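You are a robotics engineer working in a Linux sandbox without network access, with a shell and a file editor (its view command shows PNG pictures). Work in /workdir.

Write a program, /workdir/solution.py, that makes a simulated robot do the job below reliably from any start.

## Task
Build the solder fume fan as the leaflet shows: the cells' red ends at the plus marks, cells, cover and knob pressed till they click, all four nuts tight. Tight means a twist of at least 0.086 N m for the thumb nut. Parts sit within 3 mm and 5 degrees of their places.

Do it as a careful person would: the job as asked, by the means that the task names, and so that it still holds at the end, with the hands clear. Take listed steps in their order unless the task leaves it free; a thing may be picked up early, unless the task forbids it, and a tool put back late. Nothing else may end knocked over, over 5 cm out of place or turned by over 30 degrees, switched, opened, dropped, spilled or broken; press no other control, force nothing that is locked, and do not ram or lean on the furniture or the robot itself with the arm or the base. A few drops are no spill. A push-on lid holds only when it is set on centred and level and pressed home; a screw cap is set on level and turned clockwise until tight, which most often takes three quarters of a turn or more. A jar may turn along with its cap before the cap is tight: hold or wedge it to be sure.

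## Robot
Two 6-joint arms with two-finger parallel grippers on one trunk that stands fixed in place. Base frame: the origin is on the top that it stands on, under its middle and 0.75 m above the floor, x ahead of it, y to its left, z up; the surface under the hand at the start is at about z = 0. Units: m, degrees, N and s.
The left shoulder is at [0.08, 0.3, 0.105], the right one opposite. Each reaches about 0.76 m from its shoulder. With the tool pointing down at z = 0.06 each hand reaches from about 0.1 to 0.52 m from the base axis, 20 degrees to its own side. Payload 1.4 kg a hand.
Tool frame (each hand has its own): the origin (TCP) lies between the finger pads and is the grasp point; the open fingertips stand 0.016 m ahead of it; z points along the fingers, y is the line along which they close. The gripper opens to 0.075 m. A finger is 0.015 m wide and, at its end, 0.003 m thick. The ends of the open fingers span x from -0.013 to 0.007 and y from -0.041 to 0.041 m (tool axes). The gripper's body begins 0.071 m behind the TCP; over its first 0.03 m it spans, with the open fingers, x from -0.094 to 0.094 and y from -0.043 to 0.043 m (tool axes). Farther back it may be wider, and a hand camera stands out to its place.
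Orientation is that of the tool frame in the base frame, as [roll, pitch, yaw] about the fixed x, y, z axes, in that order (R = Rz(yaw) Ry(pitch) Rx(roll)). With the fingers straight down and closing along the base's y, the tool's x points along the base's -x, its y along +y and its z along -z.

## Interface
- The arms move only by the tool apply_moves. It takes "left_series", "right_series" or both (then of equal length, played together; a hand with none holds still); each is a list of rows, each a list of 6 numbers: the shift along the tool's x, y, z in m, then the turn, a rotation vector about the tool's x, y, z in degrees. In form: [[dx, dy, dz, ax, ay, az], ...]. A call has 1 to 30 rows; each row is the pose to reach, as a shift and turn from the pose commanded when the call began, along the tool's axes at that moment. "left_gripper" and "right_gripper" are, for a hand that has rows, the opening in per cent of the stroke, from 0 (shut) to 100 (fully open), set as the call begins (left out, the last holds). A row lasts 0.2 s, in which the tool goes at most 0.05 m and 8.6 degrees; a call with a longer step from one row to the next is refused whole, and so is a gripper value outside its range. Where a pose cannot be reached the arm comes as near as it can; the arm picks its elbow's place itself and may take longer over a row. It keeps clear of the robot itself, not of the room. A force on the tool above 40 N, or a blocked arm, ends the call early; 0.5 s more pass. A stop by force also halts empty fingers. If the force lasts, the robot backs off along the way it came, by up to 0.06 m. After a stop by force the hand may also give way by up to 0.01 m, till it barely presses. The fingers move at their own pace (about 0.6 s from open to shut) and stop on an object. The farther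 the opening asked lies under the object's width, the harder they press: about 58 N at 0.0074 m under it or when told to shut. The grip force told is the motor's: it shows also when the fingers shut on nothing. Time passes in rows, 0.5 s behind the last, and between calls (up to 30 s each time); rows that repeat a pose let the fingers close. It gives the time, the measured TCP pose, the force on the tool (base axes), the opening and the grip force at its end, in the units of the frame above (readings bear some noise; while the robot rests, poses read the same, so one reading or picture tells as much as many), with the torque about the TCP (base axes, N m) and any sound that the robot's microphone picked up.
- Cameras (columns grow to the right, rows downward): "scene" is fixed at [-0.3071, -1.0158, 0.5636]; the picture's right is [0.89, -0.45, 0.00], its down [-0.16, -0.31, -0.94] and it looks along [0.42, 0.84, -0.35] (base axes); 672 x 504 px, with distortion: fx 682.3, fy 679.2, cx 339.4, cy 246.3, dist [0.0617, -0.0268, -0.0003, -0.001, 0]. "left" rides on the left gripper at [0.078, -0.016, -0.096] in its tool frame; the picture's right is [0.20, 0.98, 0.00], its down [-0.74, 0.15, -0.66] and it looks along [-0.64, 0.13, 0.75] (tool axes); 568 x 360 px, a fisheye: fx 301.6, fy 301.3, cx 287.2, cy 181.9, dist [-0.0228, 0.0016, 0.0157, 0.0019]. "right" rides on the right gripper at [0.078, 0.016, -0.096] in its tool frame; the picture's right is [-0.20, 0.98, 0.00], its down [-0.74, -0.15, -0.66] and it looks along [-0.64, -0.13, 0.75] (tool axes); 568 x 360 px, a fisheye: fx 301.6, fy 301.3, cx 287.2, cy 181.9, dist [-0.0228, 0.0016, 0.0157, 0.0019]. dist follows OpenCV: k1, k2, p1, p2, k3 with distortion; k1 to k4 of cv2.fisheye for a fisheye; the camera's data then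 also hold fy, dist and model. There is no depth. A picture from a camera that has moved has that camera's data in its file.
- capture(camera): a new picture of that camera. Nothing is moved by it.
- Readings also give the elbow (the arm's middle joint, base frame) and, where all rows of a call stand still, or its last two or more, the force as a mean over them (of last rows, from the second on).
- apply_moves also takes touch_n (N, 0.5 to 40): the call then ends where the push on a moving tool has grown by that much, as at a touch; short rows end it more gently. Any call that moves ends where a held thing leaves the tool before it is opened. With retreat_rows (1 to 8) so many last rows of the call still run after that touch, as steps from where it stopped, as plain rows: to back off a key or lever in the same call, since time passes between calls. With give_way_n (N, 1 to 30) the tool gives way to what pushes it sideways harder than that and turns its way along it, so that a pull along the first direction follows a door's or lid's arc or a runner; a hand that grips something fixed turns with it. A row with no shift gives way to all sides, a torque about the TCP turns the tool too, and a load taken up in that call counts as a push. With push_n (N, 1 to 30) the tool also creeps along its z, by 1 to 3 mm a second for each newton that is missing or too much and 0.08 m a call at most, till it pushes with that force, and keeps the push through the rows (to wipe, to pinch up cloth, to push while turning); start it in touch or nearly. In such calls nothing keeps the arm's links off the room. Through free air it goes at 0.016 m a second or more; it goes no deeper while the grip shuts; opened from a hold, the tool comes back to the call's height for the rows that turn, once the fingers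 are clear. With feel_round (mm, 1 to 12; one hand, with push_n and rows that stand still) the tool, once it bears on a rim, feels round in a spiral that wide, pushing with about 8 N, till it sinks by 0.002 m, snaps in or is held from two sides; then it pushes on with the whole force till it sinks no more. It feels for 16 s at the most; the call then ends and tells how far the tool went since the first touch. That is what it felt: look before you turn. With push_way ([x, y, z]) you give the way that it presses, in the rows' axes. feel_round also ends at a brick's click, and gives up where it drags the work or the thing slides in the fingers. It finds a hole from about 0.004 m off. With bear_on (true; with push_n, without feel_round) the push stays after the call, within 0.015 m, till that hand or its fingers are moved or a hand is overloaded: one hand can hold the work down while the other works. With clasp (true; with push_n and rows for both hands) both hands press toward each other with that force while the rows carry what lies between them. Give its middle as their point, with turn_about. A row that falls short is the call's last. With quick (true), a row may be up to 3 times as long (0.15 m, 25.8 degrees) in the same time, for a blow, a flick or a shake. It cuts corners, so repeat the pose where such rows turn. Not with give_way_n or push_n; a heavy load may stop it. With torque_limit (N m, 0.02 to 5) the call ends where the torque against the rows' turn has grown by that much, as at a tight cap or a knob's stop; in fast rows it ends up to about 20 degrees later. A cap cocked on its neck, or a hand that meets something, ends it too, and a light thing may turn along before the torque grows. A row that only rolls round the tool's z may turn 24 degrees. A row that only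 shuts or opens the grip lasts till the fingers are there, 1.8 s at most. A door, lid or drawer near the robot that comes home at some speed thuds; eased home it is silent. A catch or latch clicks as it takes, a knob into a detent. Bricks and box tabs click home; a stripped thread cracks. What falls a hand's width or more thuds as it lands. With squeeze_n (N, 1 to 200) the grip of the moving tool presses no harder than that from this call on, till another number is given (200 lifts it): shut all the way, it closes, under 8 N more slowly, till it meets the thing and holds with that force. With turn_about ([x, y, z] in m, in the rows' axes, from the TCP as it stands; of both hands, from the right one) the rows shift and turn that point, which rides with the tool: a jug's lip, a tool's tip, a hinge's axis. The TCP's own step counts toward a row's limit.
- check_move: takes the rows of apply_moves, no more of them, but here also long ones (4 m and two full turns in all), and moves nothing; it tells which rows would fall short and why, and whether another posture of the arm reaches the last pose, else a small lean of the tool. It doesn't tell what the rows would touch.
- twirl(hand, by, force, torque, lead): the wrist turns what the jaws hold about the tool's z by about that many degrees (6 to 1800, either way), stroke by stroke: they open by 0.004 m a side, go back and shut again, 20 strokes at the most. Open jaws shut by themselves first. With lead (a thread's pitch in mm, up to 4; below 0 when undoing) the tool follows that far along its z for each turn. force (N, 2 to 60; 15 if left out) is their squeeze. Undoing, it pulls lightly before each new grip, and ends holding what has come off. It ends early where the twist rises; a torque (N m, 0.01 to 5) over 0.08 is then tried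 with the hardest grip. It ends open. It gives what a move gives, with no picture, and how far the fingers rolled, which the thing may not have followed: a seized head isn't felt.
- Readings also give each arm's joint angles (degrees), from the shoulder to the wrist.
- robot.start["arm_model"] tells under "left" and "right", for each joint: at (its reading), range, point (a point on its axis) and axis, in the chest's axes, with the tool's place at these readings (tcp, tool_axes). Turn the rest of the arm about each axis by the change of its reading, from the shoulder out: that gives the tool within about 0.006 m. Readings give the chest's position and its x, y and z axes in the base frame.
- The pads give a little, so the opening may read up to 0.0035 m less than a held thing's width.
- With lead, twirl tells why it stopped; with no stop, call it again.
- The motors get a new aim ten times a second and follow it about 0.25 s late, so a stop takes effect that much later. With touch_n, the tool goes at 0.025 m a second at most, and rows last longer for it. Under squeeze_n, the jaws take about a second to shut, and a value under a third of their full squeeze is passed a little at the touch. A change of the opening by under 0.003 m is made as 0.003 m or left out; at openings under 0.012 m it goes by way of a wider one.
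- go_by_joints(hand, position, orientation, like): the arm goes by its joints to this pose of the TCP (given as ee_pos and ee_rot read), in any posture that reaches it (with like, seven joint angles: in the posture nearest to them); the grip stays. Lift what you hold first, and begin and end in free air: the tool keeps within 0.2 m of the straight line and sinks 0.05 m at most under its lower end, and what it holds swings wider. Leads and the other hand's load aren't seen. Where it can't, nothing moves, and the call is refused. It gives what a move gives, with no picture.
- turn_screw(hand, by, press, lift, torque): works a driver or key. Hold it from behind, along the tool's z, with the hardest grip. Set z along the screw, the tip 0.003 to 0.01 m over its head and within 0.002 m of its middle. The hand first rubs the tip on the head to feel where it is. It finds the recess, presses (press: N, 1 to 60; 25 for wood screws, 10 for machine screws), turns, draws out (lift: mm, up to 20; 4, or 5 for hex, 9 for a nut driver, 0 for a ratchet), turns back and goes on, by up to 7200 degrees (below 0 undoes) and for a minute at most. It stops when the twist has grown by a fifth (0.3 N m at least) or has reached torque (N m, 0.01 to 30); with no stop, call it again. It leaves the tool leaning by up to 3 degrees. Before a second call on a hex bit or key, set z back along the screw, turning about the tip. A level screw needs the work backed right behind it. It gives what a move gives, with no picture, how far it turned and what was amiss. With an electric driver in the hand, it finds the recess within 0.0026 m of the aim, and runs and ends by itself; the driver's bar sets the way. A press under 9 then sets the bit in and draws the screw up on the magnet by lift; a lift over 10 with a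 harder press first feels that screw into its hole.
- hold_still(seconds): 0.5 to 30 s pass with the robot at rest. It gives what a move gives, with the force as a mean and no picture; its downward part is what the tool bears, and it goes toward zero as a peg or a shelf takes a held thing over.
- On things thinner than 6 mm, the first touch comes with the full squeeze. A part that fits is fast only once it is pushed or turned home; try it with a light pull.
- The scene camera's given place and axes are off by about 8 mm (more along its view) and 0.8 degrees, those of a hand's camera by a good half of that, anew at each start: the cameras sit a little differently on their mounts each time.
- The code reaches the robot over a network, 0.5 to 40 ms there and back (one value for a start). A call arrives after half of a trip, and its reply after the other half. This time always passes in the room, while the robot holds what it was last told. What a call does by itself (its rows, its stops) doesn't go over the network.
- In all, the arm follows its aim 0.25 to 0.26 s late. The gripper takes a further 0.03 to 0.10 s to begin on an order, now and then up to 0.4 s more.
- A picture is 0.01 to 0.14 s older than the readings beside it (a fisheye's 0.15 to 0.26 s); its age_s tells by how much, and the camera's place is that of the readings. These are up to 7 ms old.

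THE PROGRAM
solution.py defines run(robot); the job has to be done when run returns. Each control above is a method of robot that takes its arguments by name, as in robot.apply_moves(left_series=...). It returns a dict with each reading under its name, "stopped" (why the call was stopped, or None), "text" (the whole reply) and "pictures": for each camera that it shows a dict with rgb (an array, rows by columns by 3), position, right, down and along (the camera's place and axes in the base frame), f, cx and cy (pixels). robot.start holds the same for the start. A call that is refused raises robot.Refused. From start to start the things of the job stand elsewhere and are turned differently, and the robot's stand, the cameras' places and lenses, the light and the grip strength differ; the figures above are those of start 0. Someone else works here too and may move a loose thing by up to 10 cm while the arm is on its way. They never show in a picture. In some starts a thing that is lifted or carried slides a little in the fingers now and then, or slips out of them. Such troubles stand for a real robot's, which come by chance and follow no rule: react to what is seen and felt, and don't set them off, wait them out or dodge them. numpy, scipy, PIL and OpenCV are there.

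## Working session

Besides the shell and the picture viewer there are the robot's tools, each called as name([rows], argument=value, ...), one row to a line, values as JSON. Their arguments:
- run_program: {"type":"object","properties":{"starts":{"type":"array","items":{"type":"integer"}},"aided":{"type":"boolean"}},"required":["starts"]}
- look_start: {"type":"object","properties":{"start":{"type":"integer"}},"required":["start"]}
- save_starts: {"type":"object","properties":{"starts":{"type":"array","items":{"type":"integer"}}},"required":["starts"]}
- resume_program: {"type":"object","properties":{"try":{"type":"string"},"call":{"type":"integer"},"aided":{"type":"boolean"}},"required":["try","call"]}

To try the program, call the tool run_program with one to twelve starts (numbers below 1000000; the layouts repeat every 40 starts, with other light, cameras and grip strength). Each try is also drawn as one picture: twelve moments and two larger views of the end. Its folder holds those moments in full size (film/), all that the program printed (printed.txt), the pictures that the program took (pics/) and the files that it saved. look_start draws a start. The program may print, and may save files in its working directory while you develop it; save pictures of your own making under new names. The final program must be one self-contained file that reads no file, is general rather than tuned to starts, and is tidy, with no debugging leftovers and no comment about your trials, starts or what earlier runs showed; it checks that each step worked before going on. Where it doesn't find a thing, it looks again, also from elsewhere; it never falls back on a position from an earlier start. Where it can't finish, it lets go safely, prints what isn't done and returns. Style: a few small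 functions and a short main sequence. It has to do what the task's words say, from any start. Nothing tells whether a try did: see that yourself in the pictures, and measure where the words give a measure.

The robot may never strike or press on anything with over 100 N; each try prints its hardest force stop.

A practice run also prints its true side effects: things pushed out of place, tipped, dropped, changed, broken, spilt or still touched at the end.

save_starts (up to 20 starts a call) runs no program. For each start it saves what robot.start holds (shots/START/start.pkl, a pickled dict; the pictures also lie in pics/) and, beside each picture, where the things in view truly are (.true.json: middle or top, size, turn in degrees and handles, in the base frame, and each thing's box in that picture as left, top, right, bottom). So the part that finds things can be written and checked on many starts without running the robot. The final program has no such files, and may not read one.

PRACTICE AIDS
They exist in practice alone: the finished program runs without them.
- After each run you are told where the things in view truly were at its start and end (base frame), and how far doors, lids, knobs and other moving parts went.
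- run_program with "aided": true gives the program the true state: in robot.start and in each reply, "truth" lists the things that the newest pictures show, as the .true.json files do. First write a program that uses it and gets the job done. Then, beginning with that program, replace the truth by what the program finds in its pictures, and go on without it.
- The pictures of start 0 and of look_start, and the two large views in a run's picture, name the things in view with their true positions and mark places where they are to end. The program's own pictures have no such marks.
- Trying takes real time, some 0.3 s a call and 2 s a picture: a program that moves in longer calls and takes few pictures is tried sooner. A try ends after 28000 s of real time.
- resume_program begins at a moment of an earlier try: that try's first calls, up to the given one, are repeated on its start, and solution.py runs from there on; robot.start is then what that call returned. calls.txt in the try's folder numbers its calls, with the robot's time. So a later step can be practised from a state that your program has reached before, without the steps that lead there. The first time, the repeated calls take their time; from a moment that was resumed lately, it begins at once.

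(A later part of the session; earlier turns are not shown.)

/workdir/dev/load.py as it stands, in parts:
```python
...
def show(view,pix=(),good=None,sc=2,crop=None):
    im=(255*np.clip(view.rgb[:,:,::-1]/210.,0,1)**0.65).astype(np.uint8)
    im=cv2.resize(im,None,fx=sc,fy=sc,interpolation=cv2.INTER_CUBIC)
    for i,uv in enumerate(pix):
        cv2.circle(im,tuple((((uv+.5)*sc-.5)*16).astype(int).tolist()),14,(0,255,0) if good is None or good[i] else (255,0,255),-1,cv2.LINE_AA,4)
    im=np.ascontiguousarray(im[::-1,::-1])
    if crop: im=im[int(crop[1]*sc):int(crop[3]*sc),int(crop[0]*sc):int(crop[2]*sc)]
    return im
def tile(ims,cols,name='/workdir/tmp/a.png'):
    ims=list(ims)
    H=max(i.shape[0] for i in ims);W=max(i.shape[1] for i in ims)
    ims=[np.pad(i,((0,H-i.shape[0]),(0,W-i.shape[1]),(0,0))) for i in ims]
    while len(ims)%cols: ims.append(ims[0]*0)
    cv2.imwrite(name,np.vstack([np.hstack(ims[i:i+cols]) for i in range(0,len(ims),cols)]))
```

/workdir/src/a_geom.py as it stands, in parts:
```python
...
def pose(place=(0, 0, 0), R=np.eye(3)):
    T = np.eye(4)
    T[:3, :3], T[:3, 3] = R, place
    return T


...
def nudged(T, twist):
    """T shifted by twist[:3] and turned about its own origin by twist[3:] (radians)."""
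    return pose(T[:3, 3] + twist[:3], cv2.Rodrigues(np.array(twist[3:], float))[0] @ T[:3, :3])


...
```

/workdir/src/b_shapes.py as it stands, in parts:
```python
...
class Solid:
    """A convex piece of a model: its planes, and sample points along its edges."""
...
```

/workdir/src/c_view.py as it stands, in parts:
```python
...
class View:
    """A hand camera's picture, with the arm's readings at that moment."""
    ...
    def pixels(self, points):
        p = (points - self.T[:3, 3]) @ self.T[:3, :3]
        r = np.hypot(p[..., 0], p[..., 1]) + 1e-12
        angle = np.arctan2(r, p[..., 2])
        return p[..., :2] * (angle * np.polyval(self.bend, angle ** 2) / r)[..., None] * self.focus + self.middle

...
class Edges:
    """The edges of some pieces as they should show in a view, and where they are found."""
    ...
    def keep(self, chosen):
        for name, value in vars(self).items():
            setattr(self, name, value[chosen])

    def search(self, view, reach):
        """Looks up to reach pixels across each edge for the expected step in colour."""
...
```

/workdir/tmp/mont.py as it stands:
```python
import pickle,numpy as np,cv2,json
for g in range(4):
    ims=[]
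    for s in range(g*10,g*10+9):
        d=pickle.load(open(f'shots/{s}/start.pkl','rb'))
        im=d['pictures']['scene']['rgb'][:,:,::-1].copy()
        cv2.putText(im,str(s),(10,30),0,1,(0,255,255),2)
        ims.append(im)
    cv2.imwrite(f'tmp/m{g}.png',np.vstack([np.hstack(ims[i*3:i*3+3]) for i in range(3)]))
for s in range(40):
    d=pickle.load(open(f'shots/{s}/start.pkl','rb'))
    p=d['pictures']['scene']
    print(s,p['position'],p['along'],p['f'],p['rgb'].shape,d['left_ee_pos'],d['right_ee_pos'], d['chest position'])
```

```bash
cd /workdir; cat src/b_shapes.py src/c_view.py; cat dev/load.py dev/arm0.py; cat solution.py
```

```text
# ---------------------------------------------------------------- shapes

COLOURS = {  # relative to the table top
    'slab': (.45, .48, .55), 'black': (.16, .16, .16), 'hole': (.07, .07, .07), 'slot': (.28, .27, .26),
    'white': (1.2, 1.2, 1.2), 'steel': (.6, .59, .56), 'red': (.85, .17, .14), 'green': (.25, .65, .3),
    'teal': (.2, .58, .58), 'orange': (1.15, .45, .13), 'pocket': (.6, .23, .08), 'blue': (.15, .3, .65),
    'brass': (.65, .47, .13), 'yellow': (1.05, .78, .12), 'finger': (.2, .2, .2)}


class Solid:
    """A convex piece of a model: its planes, and sample points along its edges."""

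    def __init__(self, corners, colour, sharp=True):
        corners = np.asarray(corners, float)
        hull = ConvexHull(corners)
        planes, face = np.unique(hull.equations.round(5) + 0.0, axis=0, return_inverse=True)
        self.colour, self.sharp = colour, sharp
        self.normals, self.offsets = planes[:, :3], -planes[:, 3] * MM
        self.centre = (corners.min(0) + corners.max(0)) / 2 * MM
        self.radius = np.linalg.norm(corners * MM - self.centre, axis=1).max()
        self.painted = np.ptp(corners, axis=0).min() < 0.5
        samples = []
        for i, k in itertools.product(range(len(hull.simplices)), range(3)):
            f, g = face[i], face[hull.neighbors[i, k]]
            a, b = corners[np.delete(hull.simplices[i], k)] * MM
            length = np.linalg.norm(b - a)
            if f < g and length > 0.3 * MM:
                n = int(np.ceil(length / (3 * MM)))
                samples += [[*(a + (b - a) * (u + 0.5) / n), *((b - a) / n), f, g] for u in range(n)]
        samples = np.array(samples)
        self.points, self.steps, self.faces = samples[:, :3], samples[:, 3:6], samples[:, 6:].astype(int)
        self.crease = (self.normals[self.faces].prod(1).sum(1) < 0.55) & (not self.painted)

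    def outline(self, eye):
        """Which samples lie on edges that show from there."""
        facing = (self.normals @ eye > self.offsets)[self.faces]
        return (facing[:, 0] != facing[:, 1]) | (facing.all(1) & self.crease)

    def hit(self, eye, rays):
        """Distance along each ray (inf for a miss) and the face that it meets."""
        slope = rays @ self.normals.T + 1e-12
        t = (self.offsets - self.normals @ eye) / slope
        entry = np.where(slope < 0, t, -1.0)
        near = entry.max(1)
        return np.where((near > 0) & (near <= np.where(slope > 0, t, 9).min(1)), near, np.inf), entry.argmax(1)

    def distance(self, points):
        return (points @ self.normals.T - self.offsets).max(1)


def block(width, depth, low, high, colour, at=(0, 0), corner=0.0, sharp=True):
    arc = np.radians(np.arange(0, 91, 22.5))
    ring = [(at[0] + sx * (width / 2 - corner + corner * np.cos(a)), at[1] + sy * (depth / 2 - corner + corner * np.sin(a)))
            for sx in (-1, 1) for sy in (-1, 1) for a in arc]
    return Solid([(*p, z) for p in set(ring) for z in (low, high)], colour, sharp)


def lathe(profile, colour, at=(0, 0), lying=False, sharp=True):
    """A round piece from (diameter, height) pairs; a lying one has its axis along x."""
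    n = 24 if profile[0][0] > 5 else 12
    angles = np.arange(n) * 2 * np.pi / n
    scale = 0.5 * (1 + 3.3 / n ** 2)
    corners = np.array([(at[0] + d * scale * np.cos(a), at[1] + d * scale * np.sin(a), z) for d, z in profile for a in angles])
    return Solid(corners[:, [2, 0, 1]] if lying else corners, colour, sharp)


def spot(diameter, height, colour, at=(0, 0)):
    return lathe([(diameter, height), (diameter, height + 0.02)], colour, at)


def patch(width, depth, height, colour, at=(0, 0), corner=0.0):
    return block(width, depth, height, height + 0.02, colour, at, corner)


SLAB_TOP, FLOOR_TOP, ROD_TOP, SHAFT_TOP = 16.0, 18.0, 73.0, 27.6
STACK, HOLDER, SHAFT = np.array([42.0, 8.0]), np.array([-40.2, 8.0]), np.array([4.0, -34.0])
HOLES = np.array([(25, 25), (-25, 25), (-25, -25), (25, -25)], float)
BAYS = np.array([(0, 15.2), (0, -15.2)])


def base_solids():
    solids = [block(162, 92, 0, SLAB_TOP - 0.3, 'slab', corner=7),
              block(70.7, 53, SLAB_TOP, FLOOR_TOP, 'black', HOLDER, sharp=False),
              lathe([(9.6, SLAB_TOP), (9.6, 18)], 'steel', SHAFT, sharp=False),
              lathe([(5, 18), (5, SHAFT_TOP)], 'steel', SHAFT, sharp=False)]
    solids += [patch(37.8, 3, SLAB_TOP, 'slot', STACK + (0, 6 * k), 1.4) for k in range(-3, 4)]
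    solids += [lathe([(3.6, SLAB_TOP), (3.6, ROD_TOP - 1.2), (2, ROD_TOP)], 'steel', STACK + h) for h in HOLES]
    solids += [block(1.2, 53, FLOOR_TOP, 31.4, 'black', HOLDER + (x, 0)) for x in (-34.6, 34.6)]
    for bay in HOLDER + BAYS:
        solids += [patch(13.2, 13.2, FLOOR_TOP + 0.05, 'red', bay + (24.1, 0)),
                   patch(8.2, 4, FLOOR_TOP + 0.05, 'white', bay + (-24, 3.2))]
        solids += [block(7, 1.2, FLOOR_TOP, 29, 'hole', bay + (x, y), sharp=False) for x in (-23, 23) for y in (-10, 10)]
    return solids


def corner_holes(height):
    return [spot(4.2, height + 0.05, 'hole', h) for h in HOLES]


SOLIDS = {
    'base': base_solids(),
    'cell': [lathe([(18, -32.5), (18, 20.5)], 'green', lying=True), lathe([(18, 20.5), (18, 32.5)], 'red', lying=True)],
    'cover': [block(76, 58, 0, 24, 'teal', corner=3)],
    'knob': [lathe([(17, 0), (17, 15)], 'yellow')],
    'spacer': [lathe([(12.8, 0.4), (12.8, 8.6)], 'blue'), spot(4.2, 9, 'hole')],
    'fan': [block(60, 60, 0, 25, 'black', corner=3), spot(19.8, 25.05, 'white')] + corner_holes(25),
    'frame': [block(60, 60, 0, 12, 'orange', corner=3), patch(40.5, 40.5, 12.05, 'pocket')] + corner_holes(12),
    'filter': [block(39, 39, 0.4, 9, 'black', corner=1.5)],
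    'guard': [block(60, 60, 0, 5, 'white', corner=3)] + corner_holes(5)
    + [spot(d, 5.05 + k * 0.03, ('slot', 'white')[k % 2]) for k, d in enumerate((42, 37.5, 32.5, 28, 23, 18.5, 13.5, 9))],
    'nut': [lathe([(16.9, 3.2), (16.9, 11.6)], 'brass'), lathe([(12.5, 0), (12.5, 3.2)], 'brass', sharp=False),
            spot(3.8, 12, 'hole')]}


# ---------------------------------------------------------------- pictures

CONTRAST = np.array([[.33, .34, .33], [1, -1, 0], [.5, .5, -1]])
GAMMA = 1.6


class View:
    """A hand camera's picture, with the arm's readings at that moment."""

    def __init__(self, picture, arm, q, play, gap):
        self.arm, self.q, self.play, self.gap = arm, q, play, gap
        self.rgb = cv2.GaussianBlur(picture['rgb'].astype(np.float32), (0, 0), 0.5)
        self.focus = np.array([picture['f'], picture['fy']])
        self.middle = np.array([picture['cx'], picture['cy']])
        self.bend = np.r_[np.array(picture['dist'][:4], float)[::-1], 1]
        self.size = np.array(self.rgb.shape[1::-1])
        self.T = None

    def pixels(self, points):
        p = (points - self.T[:3, 3]) @ self.T[:3, :3]
        r = np.hypot(p[..., 0], p[..., 1]) + 1e-12
        angle = np.arctan2(r, p[..., 2])
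        return p[..., :2] * (angle * np.polyval(self.bend, angle ** 2) / r)[..., None] * self.focus + self.middle

    def rays(self, pixels):
        m = (pixels - self.middle) / self.focus
        r = angle = np.hypot(m[..., 0], m[..., 1]) + 1e-12
        for _ in range(4):
            angle = r / np.polyval(self.bend, angle ** 2)
        return np.concatenate([m * (np.sin(angle) / r)[..., None], np.cos(angle)[..., None]], -1) @ self.T[:3, :3].T

    def inside(self, pixels, border=5):
        return ((pixels > border) & (pixels < self.size - 1 - border)).all(-1)


def cast(pieces, eye, rays):
    """For each ray the distance to the nearest (solid, pose) piece, its number and its shading."""
    depth, which, shade = np.full(len(rays), np.inf), np.full(len(rays), -1), np.ones(len(rays))
    for k, (solid, T) in enumerate(pieces):
        to_centre = act(T, solid.centre) - eye
        far = np.linalg.norm(to_centre)
        near = np.flatnonzero(rays @ to_centre > (np.sqrt(far ** 2 - solid.radius ** 2) if far > solid.radius else -far))
        if len(near):
            t, face = solid.hit((eye - T[:3, 3]) @ T[:3, :3], rays[near] @ T[:3, :3])
            first = t < depth[near]
            near = near[first]
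            depth[near], which[near] = t[first], k
            shade[near] = 0.55 + 0.45 * np.clip(solid.normals[face[first]] @ T[2, :3], 0, 1)
    return depth, which, shade


class Edges:
    """The edges of some pieces as they should show in a view, and where they are found."""

    def __init__(self, view, pieces, wanted):
        eye = view.T[:3, 3]
        rows = [np.zeros((0, 7))]
        for k in np.flatnonzero(wanted):
            solid, T = pieces[k]
            shown = solid.outline((eye - T[:3, 3]) @ T[:3, :3])
            rows.append(np.c_[act(T, solid.points[shown]), solid.steps[shown] @ T[:3, :3].T, np.full(shown.sum(), k)])
        rows = np.concatenate(rows)
        rows = rows[view.inside(view.pixels(rows[:, :3]))]
        self.points, self.piece = rows[:, :3], rows[:, 6].astype(int)
        self.pixels = view.pixels(self.points)
        along = view.pixels(self.points + rows[:, 3:6]) - self.pixels
        length = np.linalg.norm(along, axis=1) + 1e-9
        self.share = np.minimum(length / 3, 1)
        self.normal = along[:, ::-1] * [-1, 1] / length[:, None]
        rays = np.concatenate([view.rays(self.pixels + side * self.normal) for side in (0, -1, 1)])
        depth, which, shade = (a.reshape(3, -1) for a in cast(pieces, eye, rays))
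        colours = np.array([COLOURS[solid.colour] for solid, _ in pieces] + [(1, 1, 1)])[which] * shade[..., None]
        self.step = np.log(colours[2] / colours[1]) @ CONTRAST.T
        self.keep((depth[0] > np.linalg.norm(self.points - eye, axis=1) - 0.6 * MM)
                  & (np.linalg.norm(self.step, axis=1) > 0.2) & (self.share > 0.1))

    def keep(self, chosen):
        for name, value in vars(self).items():
            setattr(self, name, value[chosen])

    def search(self, view, reach):
        """Looks up to reach pixels across each edge for the expected step in colour."""
        k = np.arange(-reach.max() - 2, reach.max() + 2.1, 0.5)
        grid = (self.pixels[:, None, None] + k[:, None, None] * self.normal[:, None, None]
                + np.array([-1.2, 0, 1.2])[:, None] * (self.normal[:, ::-1] * [1, -1])[:, None, None])
        grid = grid.astype(np.float32).reshape(len(grid), -1, 2)
        profile = cv2.remap(view.rgb, grid, None, cv2.INTER_LINEAR, borderMode=cv2.BORDER_REPLICATE)
        profile, k = profile.reshape(len(grid), -1, 3, 3).mean(2), k[2:-2]
        steps = np.log((profile[:, 4:] + 6) / (profile[:, :-4] + 6)) @ CONTRAST.T
        size = np.linalg.norm(self.step, axis=1, keepdims=True)
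        score = (steps * (self.step / size)[:, None]).sum(2)
        off_colour = np.sqrt(np.maximum((steps ** 2).sum(2) - score ** 2, 0))
        score = np.minimum(score - 0.3 * off_colour, 0.6 * size + 0.2 * score)
        best = np.arange(len(grid)), (score * np.exp(-0.5 * (k / reach[:, None]) ** 2) * (abs(k) <= reach[:, None])).argmax(1)
        slope = profile[:, 4:] ** GAMMA - profile[:, :-4] ** GAMMA
        slope = np.maximum((slope * slope[best][:, None]).sum(2), 0)
        slope = (slope / (slope[best][:, None] + 1e-9)) ** 2
        self.offset = k[best[1]]
        for _ in range(3):
            weight = slope * np.exp(-0.5 * ((k - self.offset[:, None]) / 1.2) ** 2) + 1e-9
            self.offset = (weight @ k) / weight.sum(1)
        self.strength = np.clip((score[best] - 0.05) / 0.15, 0, 1)

    def gradient(self, view):
        """Pixels that each edge moves along its normal, per metre along each axis."""
        return np.stack([((view.pixels(self.points + 1e-5 * e) - self.pixels) * self.normal).sum(1) for e in np.eye(3)], 1) / 1e-5


import glob,os,pickle,json,time,sys
os.environ.setdefault('OMP_NUM_THREADS','1');os.environ.setdefault('OPENBLAS_NUM_THREADS','1')
for _f in sorted(glob.glob('/workdir/src/*.py')): exec(compile(open(_f).read(),_f,'exec'))
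np.set_printoptions(linewidth=200,suppress=True,precision=2)
def show(view,pix=(),good=None,sc=2,crop=None):
    im=(255*np.clip(view.rgb[:,:,::-1]/210.,0,1)**0.65).astype(np.uint8)
    im=cv2.resize(im,None,fx=sc,fy=sc,interpolation=cv2.INTER_CUBIC)
    for i,uv in enumerate(pix):
        cv2.circle(im,tuple((((uv+.5)*sc-.5)*16).astype(int).tolist()),14,(0,255,0) if good is None or good[i] else (255,0,255),-1,cv2.LINE_AA,4)
    im=np.ascontiguousarray(im[::-1,::-1])
    if crop: im=im[int(crop[1]*sc):int(crop[3]*sc),int(crop[0]*sc):int(crop[2]*sc)]
    return im
def tile(ims,cols,name='/workdir/tmp/a.png'):
    ims=list(ims)
    H=max(i.shape[0] for i in ims);W=max(i.shape[1] for i in ims)
    ims=[np.pad(i,((0,H-i.shape[0]),(0,W-i.shape[1]),(0,0))) for i in ims]
    while len(ims)%cols: ims.append(ims[0]*0)
    cv2.imwrite(name,np.vstack([np.hstack(ims[i:i+cols]) for i in range(0,len(ims),cols)]))
from kin import *
import pickle
LOG=[]
class Arm:
    def __init__(s,robot,side):
        s.r=robot;s.side=side;s.o=robot.start
        s.p,s.R=s.meas()
    def meas(s): return np.array(s.o[s.side+'_ee_pos']),R_of(s.o[s.side+'_ee_rot'])
    def q(s): return np.delete(s.o[s.side+'_joint angles'],2)
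    def go(s,p,R=None,hold=2,step=0.04,grip=None,quiet=False,**kw):
        p=np.array(p,float); R=s.R if R is None else R
        assert margin(s.side,p,R)>0,(p,ik(s.side,p,R))
        d=s.R.T@(p-s.p); rv=Rot.from_matrix(s.R.T@R).as_rotvec(degrees=True)
        n=int(max(1,np.ceil(np.linalg.norm(d)/step),np.ceil(np.linalg.norm(rv)/8)))
        rows=[list(np.r_[d,rv]*(i+1)/n) for i in range(n)]+[list(np.r_[d,rv])]*hold
        if grip is not None: kw[s.side+'_gripper']=grip
        o=s.o=s.r.apply_moves(**{s.side+'_series':rows},**kw)
        s.p=p;s.R=R
        mp,mR=s.meas()
        short=[k+str(o[k]) for k in o if 'reach' in k]
        if not quiet: print(s.side,'cmd',np.round(p,4),'err mm',np.round((mp-p)*1e3,1),np.round(Rot.from_matrix(mR@R.T).as_rotvec(degrees=True),1),o['stopped'],o[s.side+'_ft_force'],'gap',o[s.side+'_finger_gap'],o['t'],short)
        if o['stopped'] or short: s.p,s.R=mp,mR
        return o
    def snap(s,tag=''):
        o=s.r.capture(camera=s.side)
        LOG.append(dict(tag=tag,side=s.side,pic=o['pictures'][s.side],p=s.meas()[0],R=s.meas()[1],q=s.q(),cp=s.p,cR=s.R,gap=s.o[s.side+'_finger_gap'],truth=o.get('truth')))
        return o
def save(): pickle.dump(LOG,open('log.pkl','wb'))
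import sys; sys.path.insert(0,'/workdir/dev')
from arm0 import *
def run(robot):
    rng=np.random.default_rng(1)
    arms={}
    for side,sg in (('right',-1),('left',1)):
        A=arms[side]=Arm(robot,side)
        A.go([0.33,sg*0.27,0.14],down(-sg*10)); A.snap('t')
        n=0;yaw=-sg*40
        while n<26:
            p=np.array([rng.uniform(.17,.38),sg*rng.uniform(-.07,.16),rng.uniform(.105,.16)])
            y2=yaw+rng.uniform(-70,70)
            R=down(y2,rng.uniform(-18,10),rng.uniform(-10,10))
            ok=all(margin(side,A.p+(p-A.p)*u,A.R@Rot.from_rotvec(Rot.from_matrix(A.R.T@R).as_rotvec()*u).as_matrix())>2 for u in np.linspace(.1,1,10))
            if not ok or abs(y2+sg*50)>105: continue
            yaw=y2; n+=1
            A.go(p,R,hold=3,quiet=True); A.snap('rnd')
            if n%9==0:
                for d in ([.003,0,0],[-.003,0,0],[0,.003,0],[0,-.003,0],[0,0,-.003]):
                    if margin(side,A.p+d,A.R)>0: A.go(A.p+d,hold=3,quiet=True); A.snap('step')
        A.go([0.28,sg*0.1,0.13],down(-sg*40))
        A.go([0.33,sg*0.27,0.14],down(-sg*10))
    A,B=arms['right'],arms['left']
    A.go([0.3,-0.1,0.12],down(0),grip=40)
    B.go([0.3,0.2,0.16],down(-70,20))
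    B.go([0.29,0.03,0.16],down(-90,40)); B.snap('other')
    A.go([0.3,-0.1,0.12],down(60)); B.snap('other')
    A.go([0.3,-0.1,0.12],down(0),grip=100); B.snap('other')
    for g in (0,12,17,23,35,52,65,78,90,100):
        A.go(A.p,grip=g,hold=5); A.snap('gap')
    save()
```

View /workdir/start0/pics/000_scene.png

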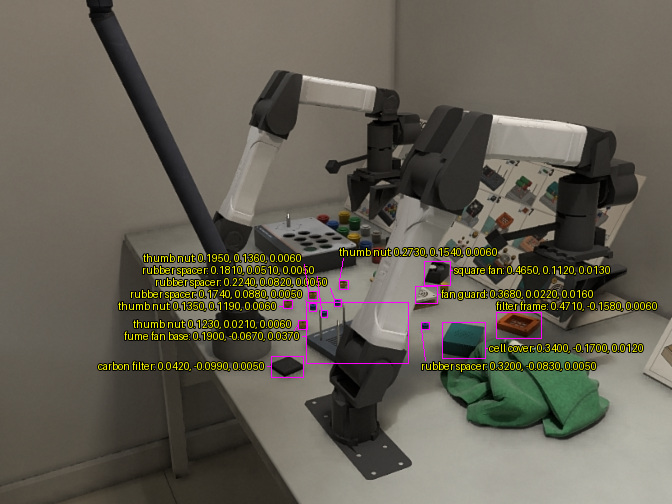

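```bash
cd /workdir; cat dev/mont.py dev/zoom.py dev/reg.py; python3 dev/mont.py runs/006_start12/log.pkl 3 1 77 79 81 83 85 86; cat shots/0/pics/*left.true.json | head -c 1500
```

```text
import sys,pickle,cv2,numpy as np
# usage: mont.py log.pkl cols scale idx...
L=pickle.load(open(sys.argv[1],'rb')); cols=int(sys.argv[2]); sc=float(sys.argv[3])
idx=[int(a) for a in sys.argv[4:]] or range(len(L))
ims=[]
for i in idx:
    im=L[i]['pic']['rgb'][::-1,::-1,::-1]
    im=(255*(im/255.)**0.7).astype(np.uint8)
    im=cv2.resize(im,None,fx=sc,fy=sc,interpolation=cv2.INTER_CUBIC if sc>1 else cv2.INTER_AREA)
    cv2.putText(im,f"{i} {L[i]['tag']}",(5,20),0,.6,(0,255,255),2); ims.append(im)
while len(ims)%cols: ims.append(ims[0]*0)
cv2.imwrite('/workdir/tmp/a.png',np.vstack([np.hstack(ims[i:i+cols]) for i in range(0,len(ims),cols)]))
import sys,pickle,cv2,numpy as np
# usage: zoom.py log.pkl scale cols idx:x0,y0,x1,y1 ... (coordinates in the upright (180 deg turned) picture)
L=pickle.load(open(sys.argv[1],'rb')); sc=float(sys.argv[2]); cols=int(sys.argv[3]); ims=[]
for a in sys.argv[4:]:
    i,b=a.split(':'); x0,y0,x1,y1=map(int,b.split(','))
    im=L[int(i)]['pic']['rgb'][::-1,::-1,::-1][y0:y1,x0:x1]
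    im=(255*np.clip(im/200.,0,1)**0.6).astype(np.uint8)
    im=cv2.resize(im,None,fx=sc,fy=sc,interpolation=cv2.INTER_CUBIC)
    for x in range((x0//20+1)*20,x1,20):
        cv2.line(im,(int((x-x0+.5)*sc),0),(int((x-x0+.5)*sc),6),(0,255,255));cv2.putText(im,str(x),(int((x-x0)*sc)-10,18),0,.4,(0,255,255))
    for y in range((y0//20+1)*20,y1,20):
        cv2.line(im,(0,int((y-y0+.5)*sc)),(6,int((y-y0+.5)*sc)),(0,255,255));cv2.putText(im,str(y),(8,int((y-y0)*sc)+5),0,.4,(0,255,255))
    ims.append(im)
H=max(i.shape[0] for i in ims);W=max(i.shape[1] for i in ims)
ims=[np.pad(i,((0,H-i.shape[0]),(0,W-i.shape[1]),(0,0))) for i in ims]
while len(ims)%cols: ims.append(ims[0]*0)
cv2.imwrite('/workdir/tmp/a.png',np.vstack([np.hstack(ims[i:i+cols]) for i in range(0,len(ims),cols)]))
from ba import *
from scipy.optimize import least_squares
np.set_printoptions(linewidth=200,suppress=True,precision=2)
W,cams=pickle.load(open('/workdir/tmp/ba1.pkl','rb'))
def mount(side):
    s=1 if side=='left' else -1
    M=np.array([[s*.202,.979,0],[-.738,s*.152,-.657],[-.643,s*.133,.754]]).T; U,_,V=np.linalg.svd(M)
    return np.array([.0783,-s*.016,-.0956]),U@V
def chain(side,q):
    s=1 if side=='left' else -1; P=[];A=[]
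    p=SH[side];P.append(p);A.append(-s*UP)
    R=rz(-s*q[0]);p=p+R@[.02,0,0];P.append(p);A.append(R[:,1])
    R=R@ry(q[1]);p=p+R@[0,0,L2];P.append(p);A.append(R[:,1])
    R=R@ry(q[2]-90);p=p+R@[.245,0,.06];P.append(p);A.append(R[:,1])
    R=R@ry(q[3]-90);p=p+R@[0,0,-.074];P.append(p);A.append(s*R[:,0])
    R=R@rx(s*(q[4]-90));P.append(p);A.append(s*R[:,2])
    R=R@rz(s*q[5])@FLIP
    return np.array(P),np.array(A),p+R@[.044,0,.1663],R
def grav(side,q):
    P,A,p,R=chain(side,q)
    ms=[(1.2,(P[1]+P[2])/2,1),(0.9,(P[2]+P[3])/2,2),(0.45,P[3]*.5+P[4]*.5,3),(0.4,P[4],4),(0.7,P[4]+R[:,2]*.07,5)]
    return np.array([sum(np.cross(c-P[j],[0,0,-9.81*m])@A[j] for m,c,k in ms if k>=j) for j in range(6)])
if __name__=='__main__':
  for run in RUNS:
    for side in ('left','right'):
        cs=[c for c in cams if c.run==run and c.l['side']==side and c.q>.3]
        if len(cs)<15: continue
        mp,mR=mount(side); prev=None;dq=np.zeros(6)
        for c in cs:
            R=c.R0@mR.T; c.qq=ik(side,c.p0-R@mp,R); c.g=grav(side,c.qq)
            if prev is not None: dq=np.clip(dq+(c.qq-prev)/.3,-1,1)
            c.dq=dq; prev=c.qq
        def res(x,raw=False):
            out=[]
            for c in cs:
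                q=c.qq+x[:6]+x[12:18]*c.g+x[18:24]*c.dq+x[30:36]*(c.qq-[50,25,80,75,90,0])/50
                p,R=fk(side,q); B=Rot.from_rotvec(np.radians(x[24:27])).as_matrix(); p=SH[side]+B@(p-SH[side])+x[27:30]*1e-3;R=B@R
                cp=p+R@(mp+x[6:9]*1e-3); cR=R@Rot.from_rotvec(np.radians(x[9:12])).as_matrix()@mR
                e=np.r_[c.p+[0,0,.0022]-cp,Rot.from_matrix(c.R@cR.T).as_rotvec()]
                e[:3]+=np.cross(e[3:],p-cp)
                out.append(np.r_[e[:3]*1e3,np.degrees(e[3:])])
            out=np.array(out)
            return out if raw else (out/[.3,.3,.3,.1,.1,.1]).ravel()
        for name,act_ in (('off+mount',[0,1]),('+sag',[0,1,2]),('+lash',[0,1,2,3]),('+base',[0,1,2,3,4]),('+gain',[0,1,2,3,5]),('all',[0,1,2,3,4,5])):
            idx=np.concatenate([np.arange(6)+6*k for k in act_])
            def f(y):
                x=np.zeros(36);x[idx]=y;return np.r_[res(x),y/3]
            y=least_squares(f,np.zeros(len(idx)),loss='soft_l1').x; x=np.zeros(36);x[idx]=y
            r=res(x,True); print(run,side,name,np.median(abs(r),0)*1.48, y if name in('+lash','all') else '')
{"time_s": 0.0, "things": [{"name": "fume fan base", "centre": [0.19, -0.067, 0.037], "size": [0.162, 0.092, 0.073], "yaw": -170.0, "tilt": 0, "foot_top_z": [0.0, 0.073]}, {"name": "rubber spacer", "centre": [0.224, 0.082, 0.005], "size": [0.013, 0.013, 0.009], "yaw": 175.0, "tilt": 0, "foot_top_z": [0.0, 0.009]}, {"name": "rubber spacer", "centre": [0.174, 0.088, 0.005], "size": [0.013, 0.013, 0.009], "yaw": 149.0, "tilt": 0, "foot_top_z": [0.0, 0.009]}, {"name": "rubber spacer", "centre": [0.181, 0.051, 0.005], "size": [0.013, 0.013, 0.009], "yaw": 111.0, "tilt": 0, "foot_top_z": [0.0, 0.009]}, {"name": "rubber spacer", "centre": [0.32, -0.083, 0.005], "size": [0.013, 0.013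, 0.009], "yaw": 92.0, "tilt": 0, "foot_top_z": [0.0, 0.009]}, {"name": "square fan", "centre": [0.465, 0.112, 0.013], "size": [0.06, 0.06, 0.025], "yaw": -55.0, "tilt": 0, "foot_top_z": [0.0, 0.025], "box": [33, 71, 125, 165]}, {"name": "filter frame", "centre": [0.471, -0.158, 0.006], "size": [0.06, 0.06, 0.012], "yaw": -156.0, "tilt": 0, "foot_top_z": [0.0, 0.012], "box": [-56, 91, -42, 118]}, {"name": "carbon filter", "centre": [0.042, -0.099, 0.005], "size": [0.039, 0.039, 0.009], "yaw": -76.0, "tilt": 0, "foot_top_z": [0.0, 0.01]}, {"name": "fan guard", "centre": [0.368, 0.022, 0.016], "size": [0.06, 0.06, 0.005], "yaw": -92.0, "tilt": 0, "foot_top_z": [0.013, 0.018], "box": [-49, -51, 51, 77]}, {"name": "round cell", "centre": [0.352, 0.121, 0.014], "size": [0.065, 0.018, 0.018], "yaw": -92.0, "til
```

View /workdir/tmp/a.png

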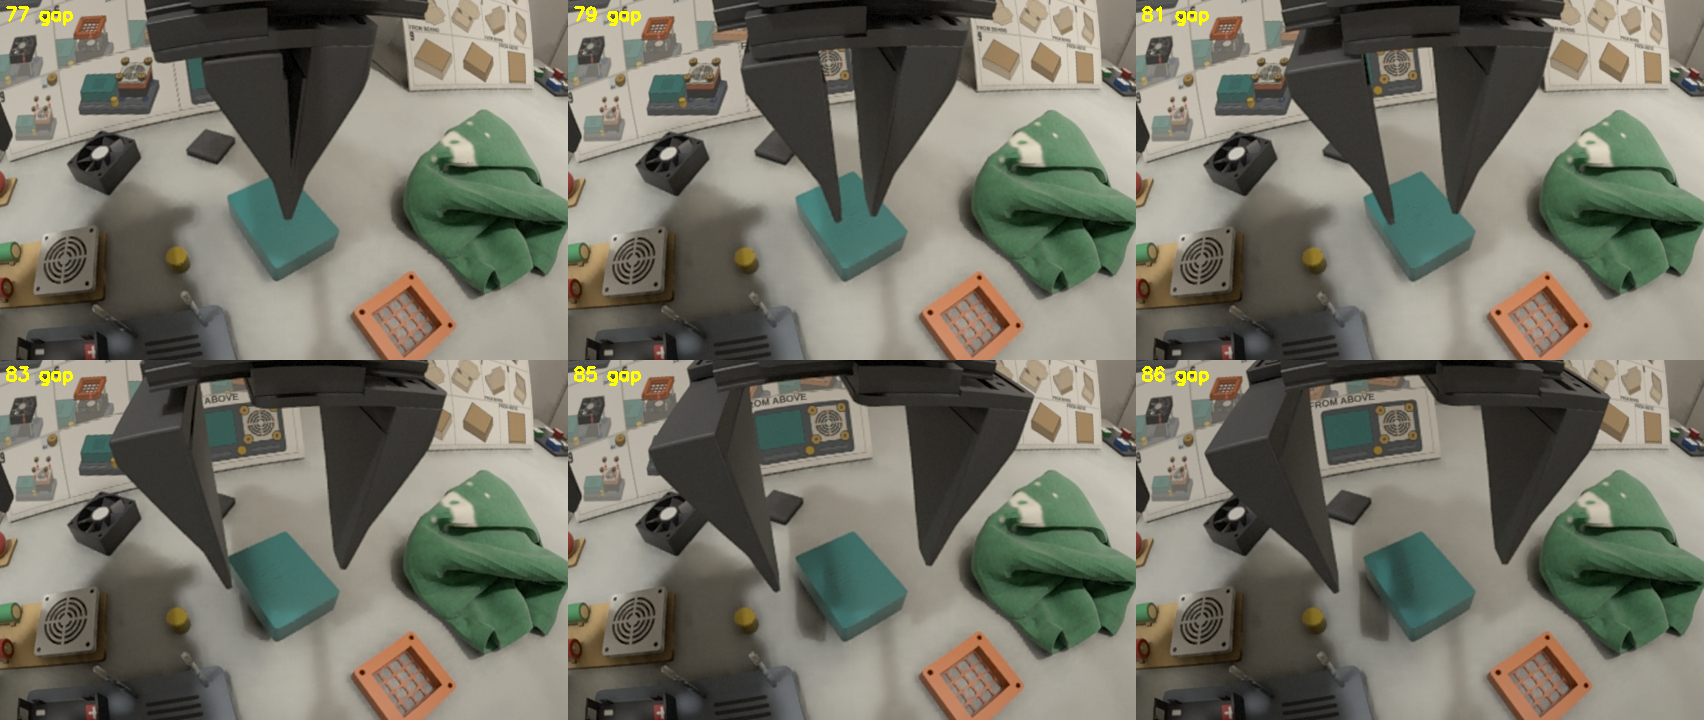

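```bash
cd /workdir; cat > tmp/t.py <<'E'
import pickle,numpy as np,cv2
ims=[]
for r in ('006_start12','006_start3'):
  L=pickle.load(open(f'runs/{r}/log.pkl','rb'))
  for side in ('left','right'):
    st=np.array([l['pic']['rgb'] for l in L if l['side']==side and l['tag'] in('rnd',)])
    m=np.mean(st,0)[::-1,::-1,::-1][0:250,60:510]
    m=(255*np.clip(m/170.,0,1)**0.6).astype(np.uint8)
    ims.append(cv2.resize(m,None,fx=1.8,fy=1.8,interpolation=cv2.INTER_CUBIC))
cv2.imwrite('tmp/a.png',np.vstack([np.hstack(ims[:2]),np.hstack(ims[2:])]))
E
python3 tmp/t.py
```

```text
(no output)
```

View /workdir/tmp/a.png

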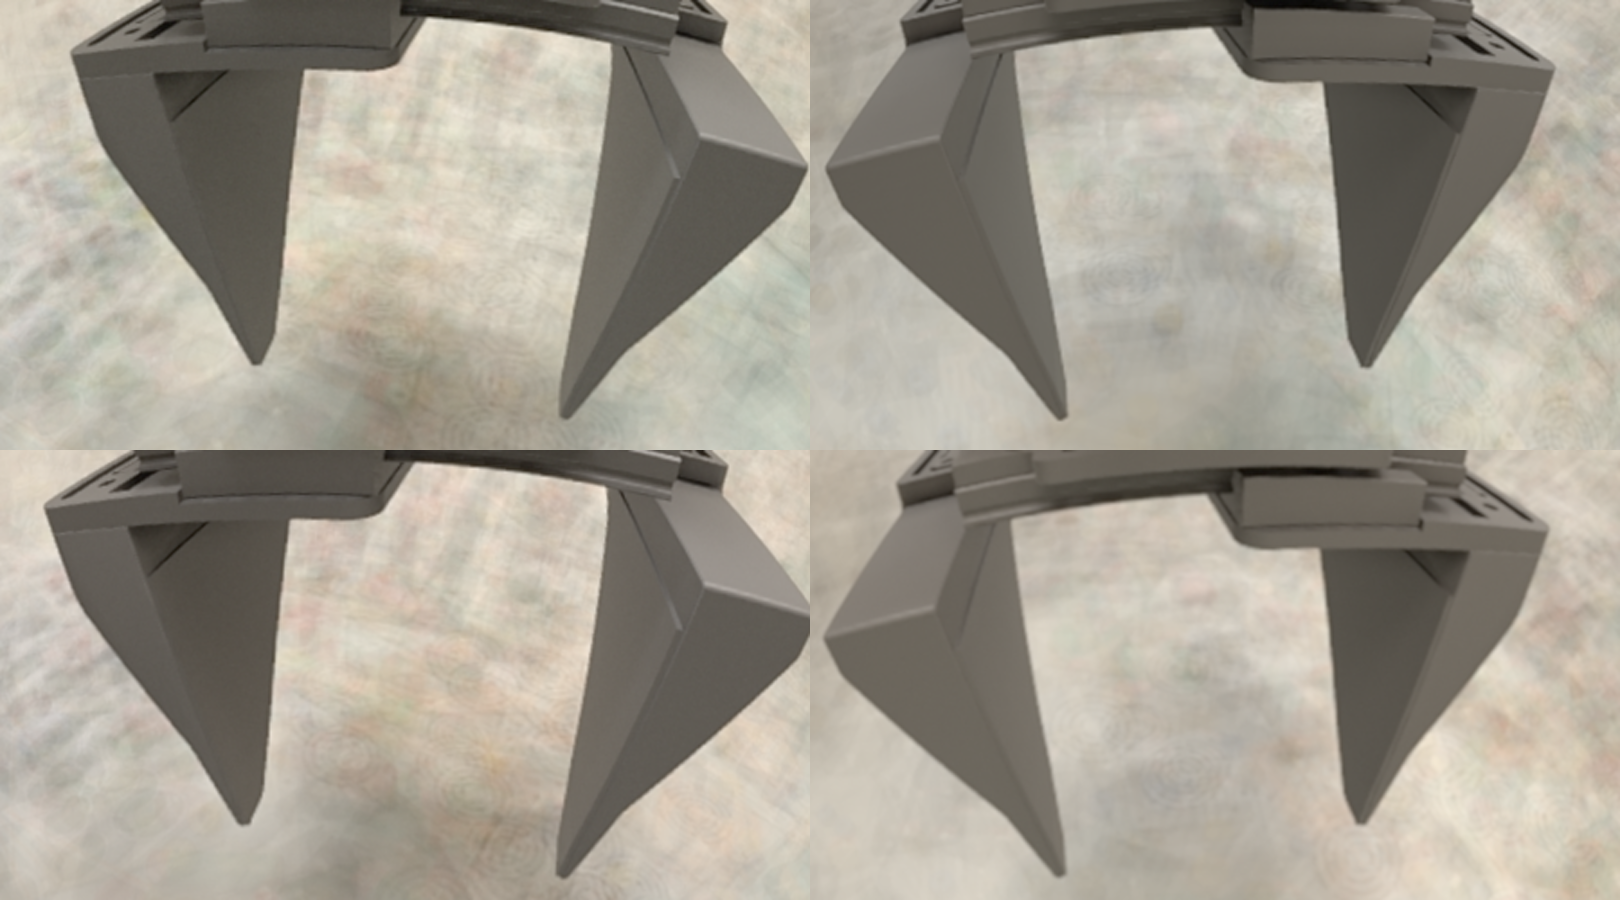

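```bash
cd /workdir; cat > dev/fing.py <<'E'
from load import *
from scipy.optimize import least_squares
from scipy.sparse import lil_matrix
def nominal(side):
    s=1 if side=='left' else -1
    return pose((.0782,-s*.0163,-.0958),Rotation.from_euler('xyz',(-41.04,0,90-s*11.705),degrees=True).as_matrix())
# xA zA tT xB zB | xKf tK zK | xRf tR zR | xRb  | xKfo xRfo xKb
P0=np.array([5,16,3,-5,16, 8,5,0, 14,24,-45, -46, 8,14,-16.])
def verts(P):
    xA,zA,tT,xB,zB,xK,tK,zK,xR,tR,zR,xRb,xKo,xRo,xKb=P
    return np.array([(xA,0,zA),(xA,tT,zA),(xB,0,zB),(xB,tT,zB),(xK,0,zK),(xKo,tK,zK),(xKb,0,zK),(xKb,tK,zK),(xR,0,zR),(xRo,tR,zR),(xRb,0,zR),(xRb,tR,zR)],float)
items=[];groups={}
for r in ('006_start12','006_start3','006_start14'):
    L=pickle.load(open(f'/workdir/runs/{r}/log.pkl','rb'))
    for i,l in enumerate(L):
        if l['tag']=='gap' or (l['tag']=='rnd' and i%6==0): items.append((groups.setdefault((r,l['side']),len(groups)),l['side'],l['gap'],View(l['pic'],None,None,0,l['gap'])))
for s in range(40):
    st=pickle.load(open(f'/workdir/shots/{s}/start.pkl','rb'))
    for side in ('left','right'):
        items.append((groups.setdefault((s,side),len(groups)),side,st[side+'_finger_gap'],View(st['pictures'][side],None,None,0,0)))
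G=len(groups); M=np.zeros((G,6)); P=P0.copy()
def cam(side,m): return nudged(nominal(side),np.r_[m[:3]*MM,np.radians(m[3:])])
def measure(reach):
    V=verts(P); out=[]
    sol={sg:[Solid(V[:8]*[1,sg,1],'finger'),Solid(V[4:]*[1,sg,1],'finger')] for sg in (1,-1)}
    pairs=list(itertools.combinations(range(12),2))
    for g,side,gap,v in items:
        v.T=cam(side,M[g])
        pcs=[(s,pose((0,sg*gap/2,0))) for sg in (1,-1) for s in sol[sg]]
        E=Edges(v,pcs,[1]*4); E.keep((E.points[:,2]>P[10]*MM+.004)&(np.abs(E.step[:,0])>.7))
        E.search(v,np.full(len(E.points),reach)); E.keep(E.strength>.5)
        sg=np.where(E.piece<2,1,-1); loc=(E.points*1e3-np.c_[0*sg,sg*gap*500,0*sg])*np.c_[sg*0+1,sg,sg*0+1]
        best=np.full(len(loc),9.);W=np.zeros((len(loc),12))
        for a,b in pairs:
            d=V[b]-V[a];u=np.clip((loc-V[a])@d/(d@d),0,1);e=np.linalg.norm(V[a]+u[:,None]*d-loc,axis=1)+1e-5*np.linalg.norm(d)
            k=e<best;best[k]=e[k];W[k]=0;W[k,a]=1-u[k];W[k,b]=u[k]
        out.append((W,sg,E.pixels+E.offset[:,None]*E.normal,E.normal,np.sqrt(E.share)))
    return out
def res1(i,o,P,m):
    g,side,gap,v=items[i];W,sg,px,n,w=o
    v.T=cam(side,m); p=(W@verts(P))*MM; p[:,1]=(p[:,1]+gap/2)*sg
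    return ((v.pixels(p)-px)*n).sum(1)*w
for it,reach in enumerate((25,18,12,8,5,4,3,3,2,2,2,2)):
    O=measure(reach); N=len(P)+6*G; H=np.zeros((N,N));b=np.zeros(N);allr=[]
    for i,o in enumerate(O):
        g=items[i][0]; r=res1(i,o,P,M[g]);allr.append(r)
        J=np.array([res1(i,o,P+1e-3*e,M[g])-r for e in np.eye(len(P))]+[res1(i,o,P,M[g]+1e-3*e)-r for e in np.eye(6)]).T/1e-3
        w=1/(1+(r/(reach/3))**2)/max(1,reach/3)**2; idx=np.r_[np.arange(len(P)),len(P)+6*g+np.arange(6)]
        H[np.ix_(idx,idx)]+=J.T@(J*w[:,None]); b[idx]-=J.T@(w*r)
    pr=np.r_[np.full(len(P),1/(1. if it<3 else 4.)**2),np.tile([1/9]*3+[1/.3]*3,G)]
    d=np.linalg.solve(H+np.diag(pr),b-pr*np.r_[P-P0,M.ravel()]); P+=d[:len(P)];M+=d[len(P):].reshape(G,6)
    print(it,np.median(abs(np.concatenate(allr)))*1.48,P)
print(M[:6]);print('mean',M[6::2].mean(0),M[7::2].mean(0),'sd',M[6:].std(0)); C=np.linalg.inv(H+np.diag(pr));print(np.sqrt(np.diag(C))[:len(P)+18])
pickle.dump((P,M,groups),open('/workdir/tmp/fing.pkl','wb'))
ims=[]
for i in [k for k,t in enumerate(items) if t[0]==0 and k<30][-10::3]:
    g,side,gap,v=items[i];W,sg,px,n,w=O[i];v.T=cam(side,M[g]);p=(W@verts(P))*MM;p[:,1]=(p[:,1]+gap/2)*sg
    ims.append(show(v,v.pixels(p),sc=2,crop=(70,50,480,250)))
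tile(ims,2)
E
cd dev; time python3 fing.py
```

```text
0 9.101092663322564 [  6.22  15.94   3.81  -4.    14.81   7.61   4.82  -0.89  12.98  22.82 -45.18 -47.44   7.86  10.22 -17.05]
1 2.8122412448029133 [  7.22  15.7    3.54  -3.8   14.75   6.97   4.88  -0.7   11.34  19.77 -45.91 -48.     7.45  10.06 -17.42]
2 1.214884592877554 [  7.65  15.39   3.32  -3.73  15.11   6.44   4.87  -0.72   9.98  18.82 -46.03 -48.05   7.43  10.3  -17.52]
3 0.8766456294928852 [  6.87  14.88   3.2   -4.41  15.23   6.17   5.03  -1.02  -1.12  19.59 -49.51 -51.05   6.31   9.59 -18.43]
4 0.7599962447926851 [  6.8   14.89   3.23  -4.3   15.52   6.38   5.14  -0.9   -7.02  19.51 -50.37 -51.39   6.05  10.05 -18.35]
5 0.6885800875730342 [  6.75  14.91   3.24  -4.25  15.63   6.25   5.23  -0.73  -8.97  19.48 -51.15 -51.82   5.82  10.41 -18.24]
6 0.642745083888996 [  6.67  14.95   3.25  -4.25  15.67   6.24   5.33  -0.47 -10.74  19.98 -54.04 -53.67   5.54  10.99 -18.08]
7 0.6445885752257419 [  6.61  14.96   3.28  -4.24  15.67   6.26   5.33  -0.24  -9.54  17.98 -47.46 -49.02   5.38  10.56 -17.96]
8 0.5930379218979586 [  6.69  15.06   3.25  -4.16  15.74   6.56   5.46   0.21  -7.95  16.28 -41.91 -45.68   5.22  10.11 -17.59]
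9 0.551989638863359 [  6.68  15.02   3.2   -4.19  15.68   7.06   5.55   0.58  -6.76  14.83 -37.39 -42.83   5.05   9.64 -17.33]
10 0.5309192204687279 [  6.63  15.     3.2   -4.2   15.6    7.6    5.51   1.    -5.32  13.31 -32.09 -39.38   5.     8.97 -17.03]
11 0.5130500479704576 [  6.59  14.97   3.19  -4.21  15.51   8.37   5.43   1.47  -3.98  11.9  -27.33 -36.3    5.09   8.33 -16.72]
[[-1.97  1.06 -0.65 -0.16  0.26 -0.31]
 [-0.93  3.07  1.56 -0.06 -0.16 -0.54]
 [-2.88 -0.72 -3.22 -0.51  0.46 -0.36]
 [-5.26  2.5   3.78 -0.21 -0.19  0.12]
 [-9.73  4.94  9.83 -0.02 -0.57 -0.04]
 [ 0.45  0.36 -2.4   0.05  0.05 -0.13]]
mean [ 1.16  0.4  -0.81  0.17 -0.05 -0.2 ] [-0.44 -0.24  0.34 -0.29 -0.06  0.02] sd [3.79 2.37 3.57 0.35 0.23 0.23]
[0.34 0.34 0.05 0.36 0.34 0.38 0.07 0.34 1.06 0.24 0.98 0.71 0.34 0.36 0.34 0.38 0.22 0.39 0.08 0.14 0.08 0.42 0.62 0.45 0.16 0.19 0.21 0.38 0.23 0.39 0.08 0.15 0.08]
real	0m9.886s
user	0m9.336s
sys	0m0.453s
```

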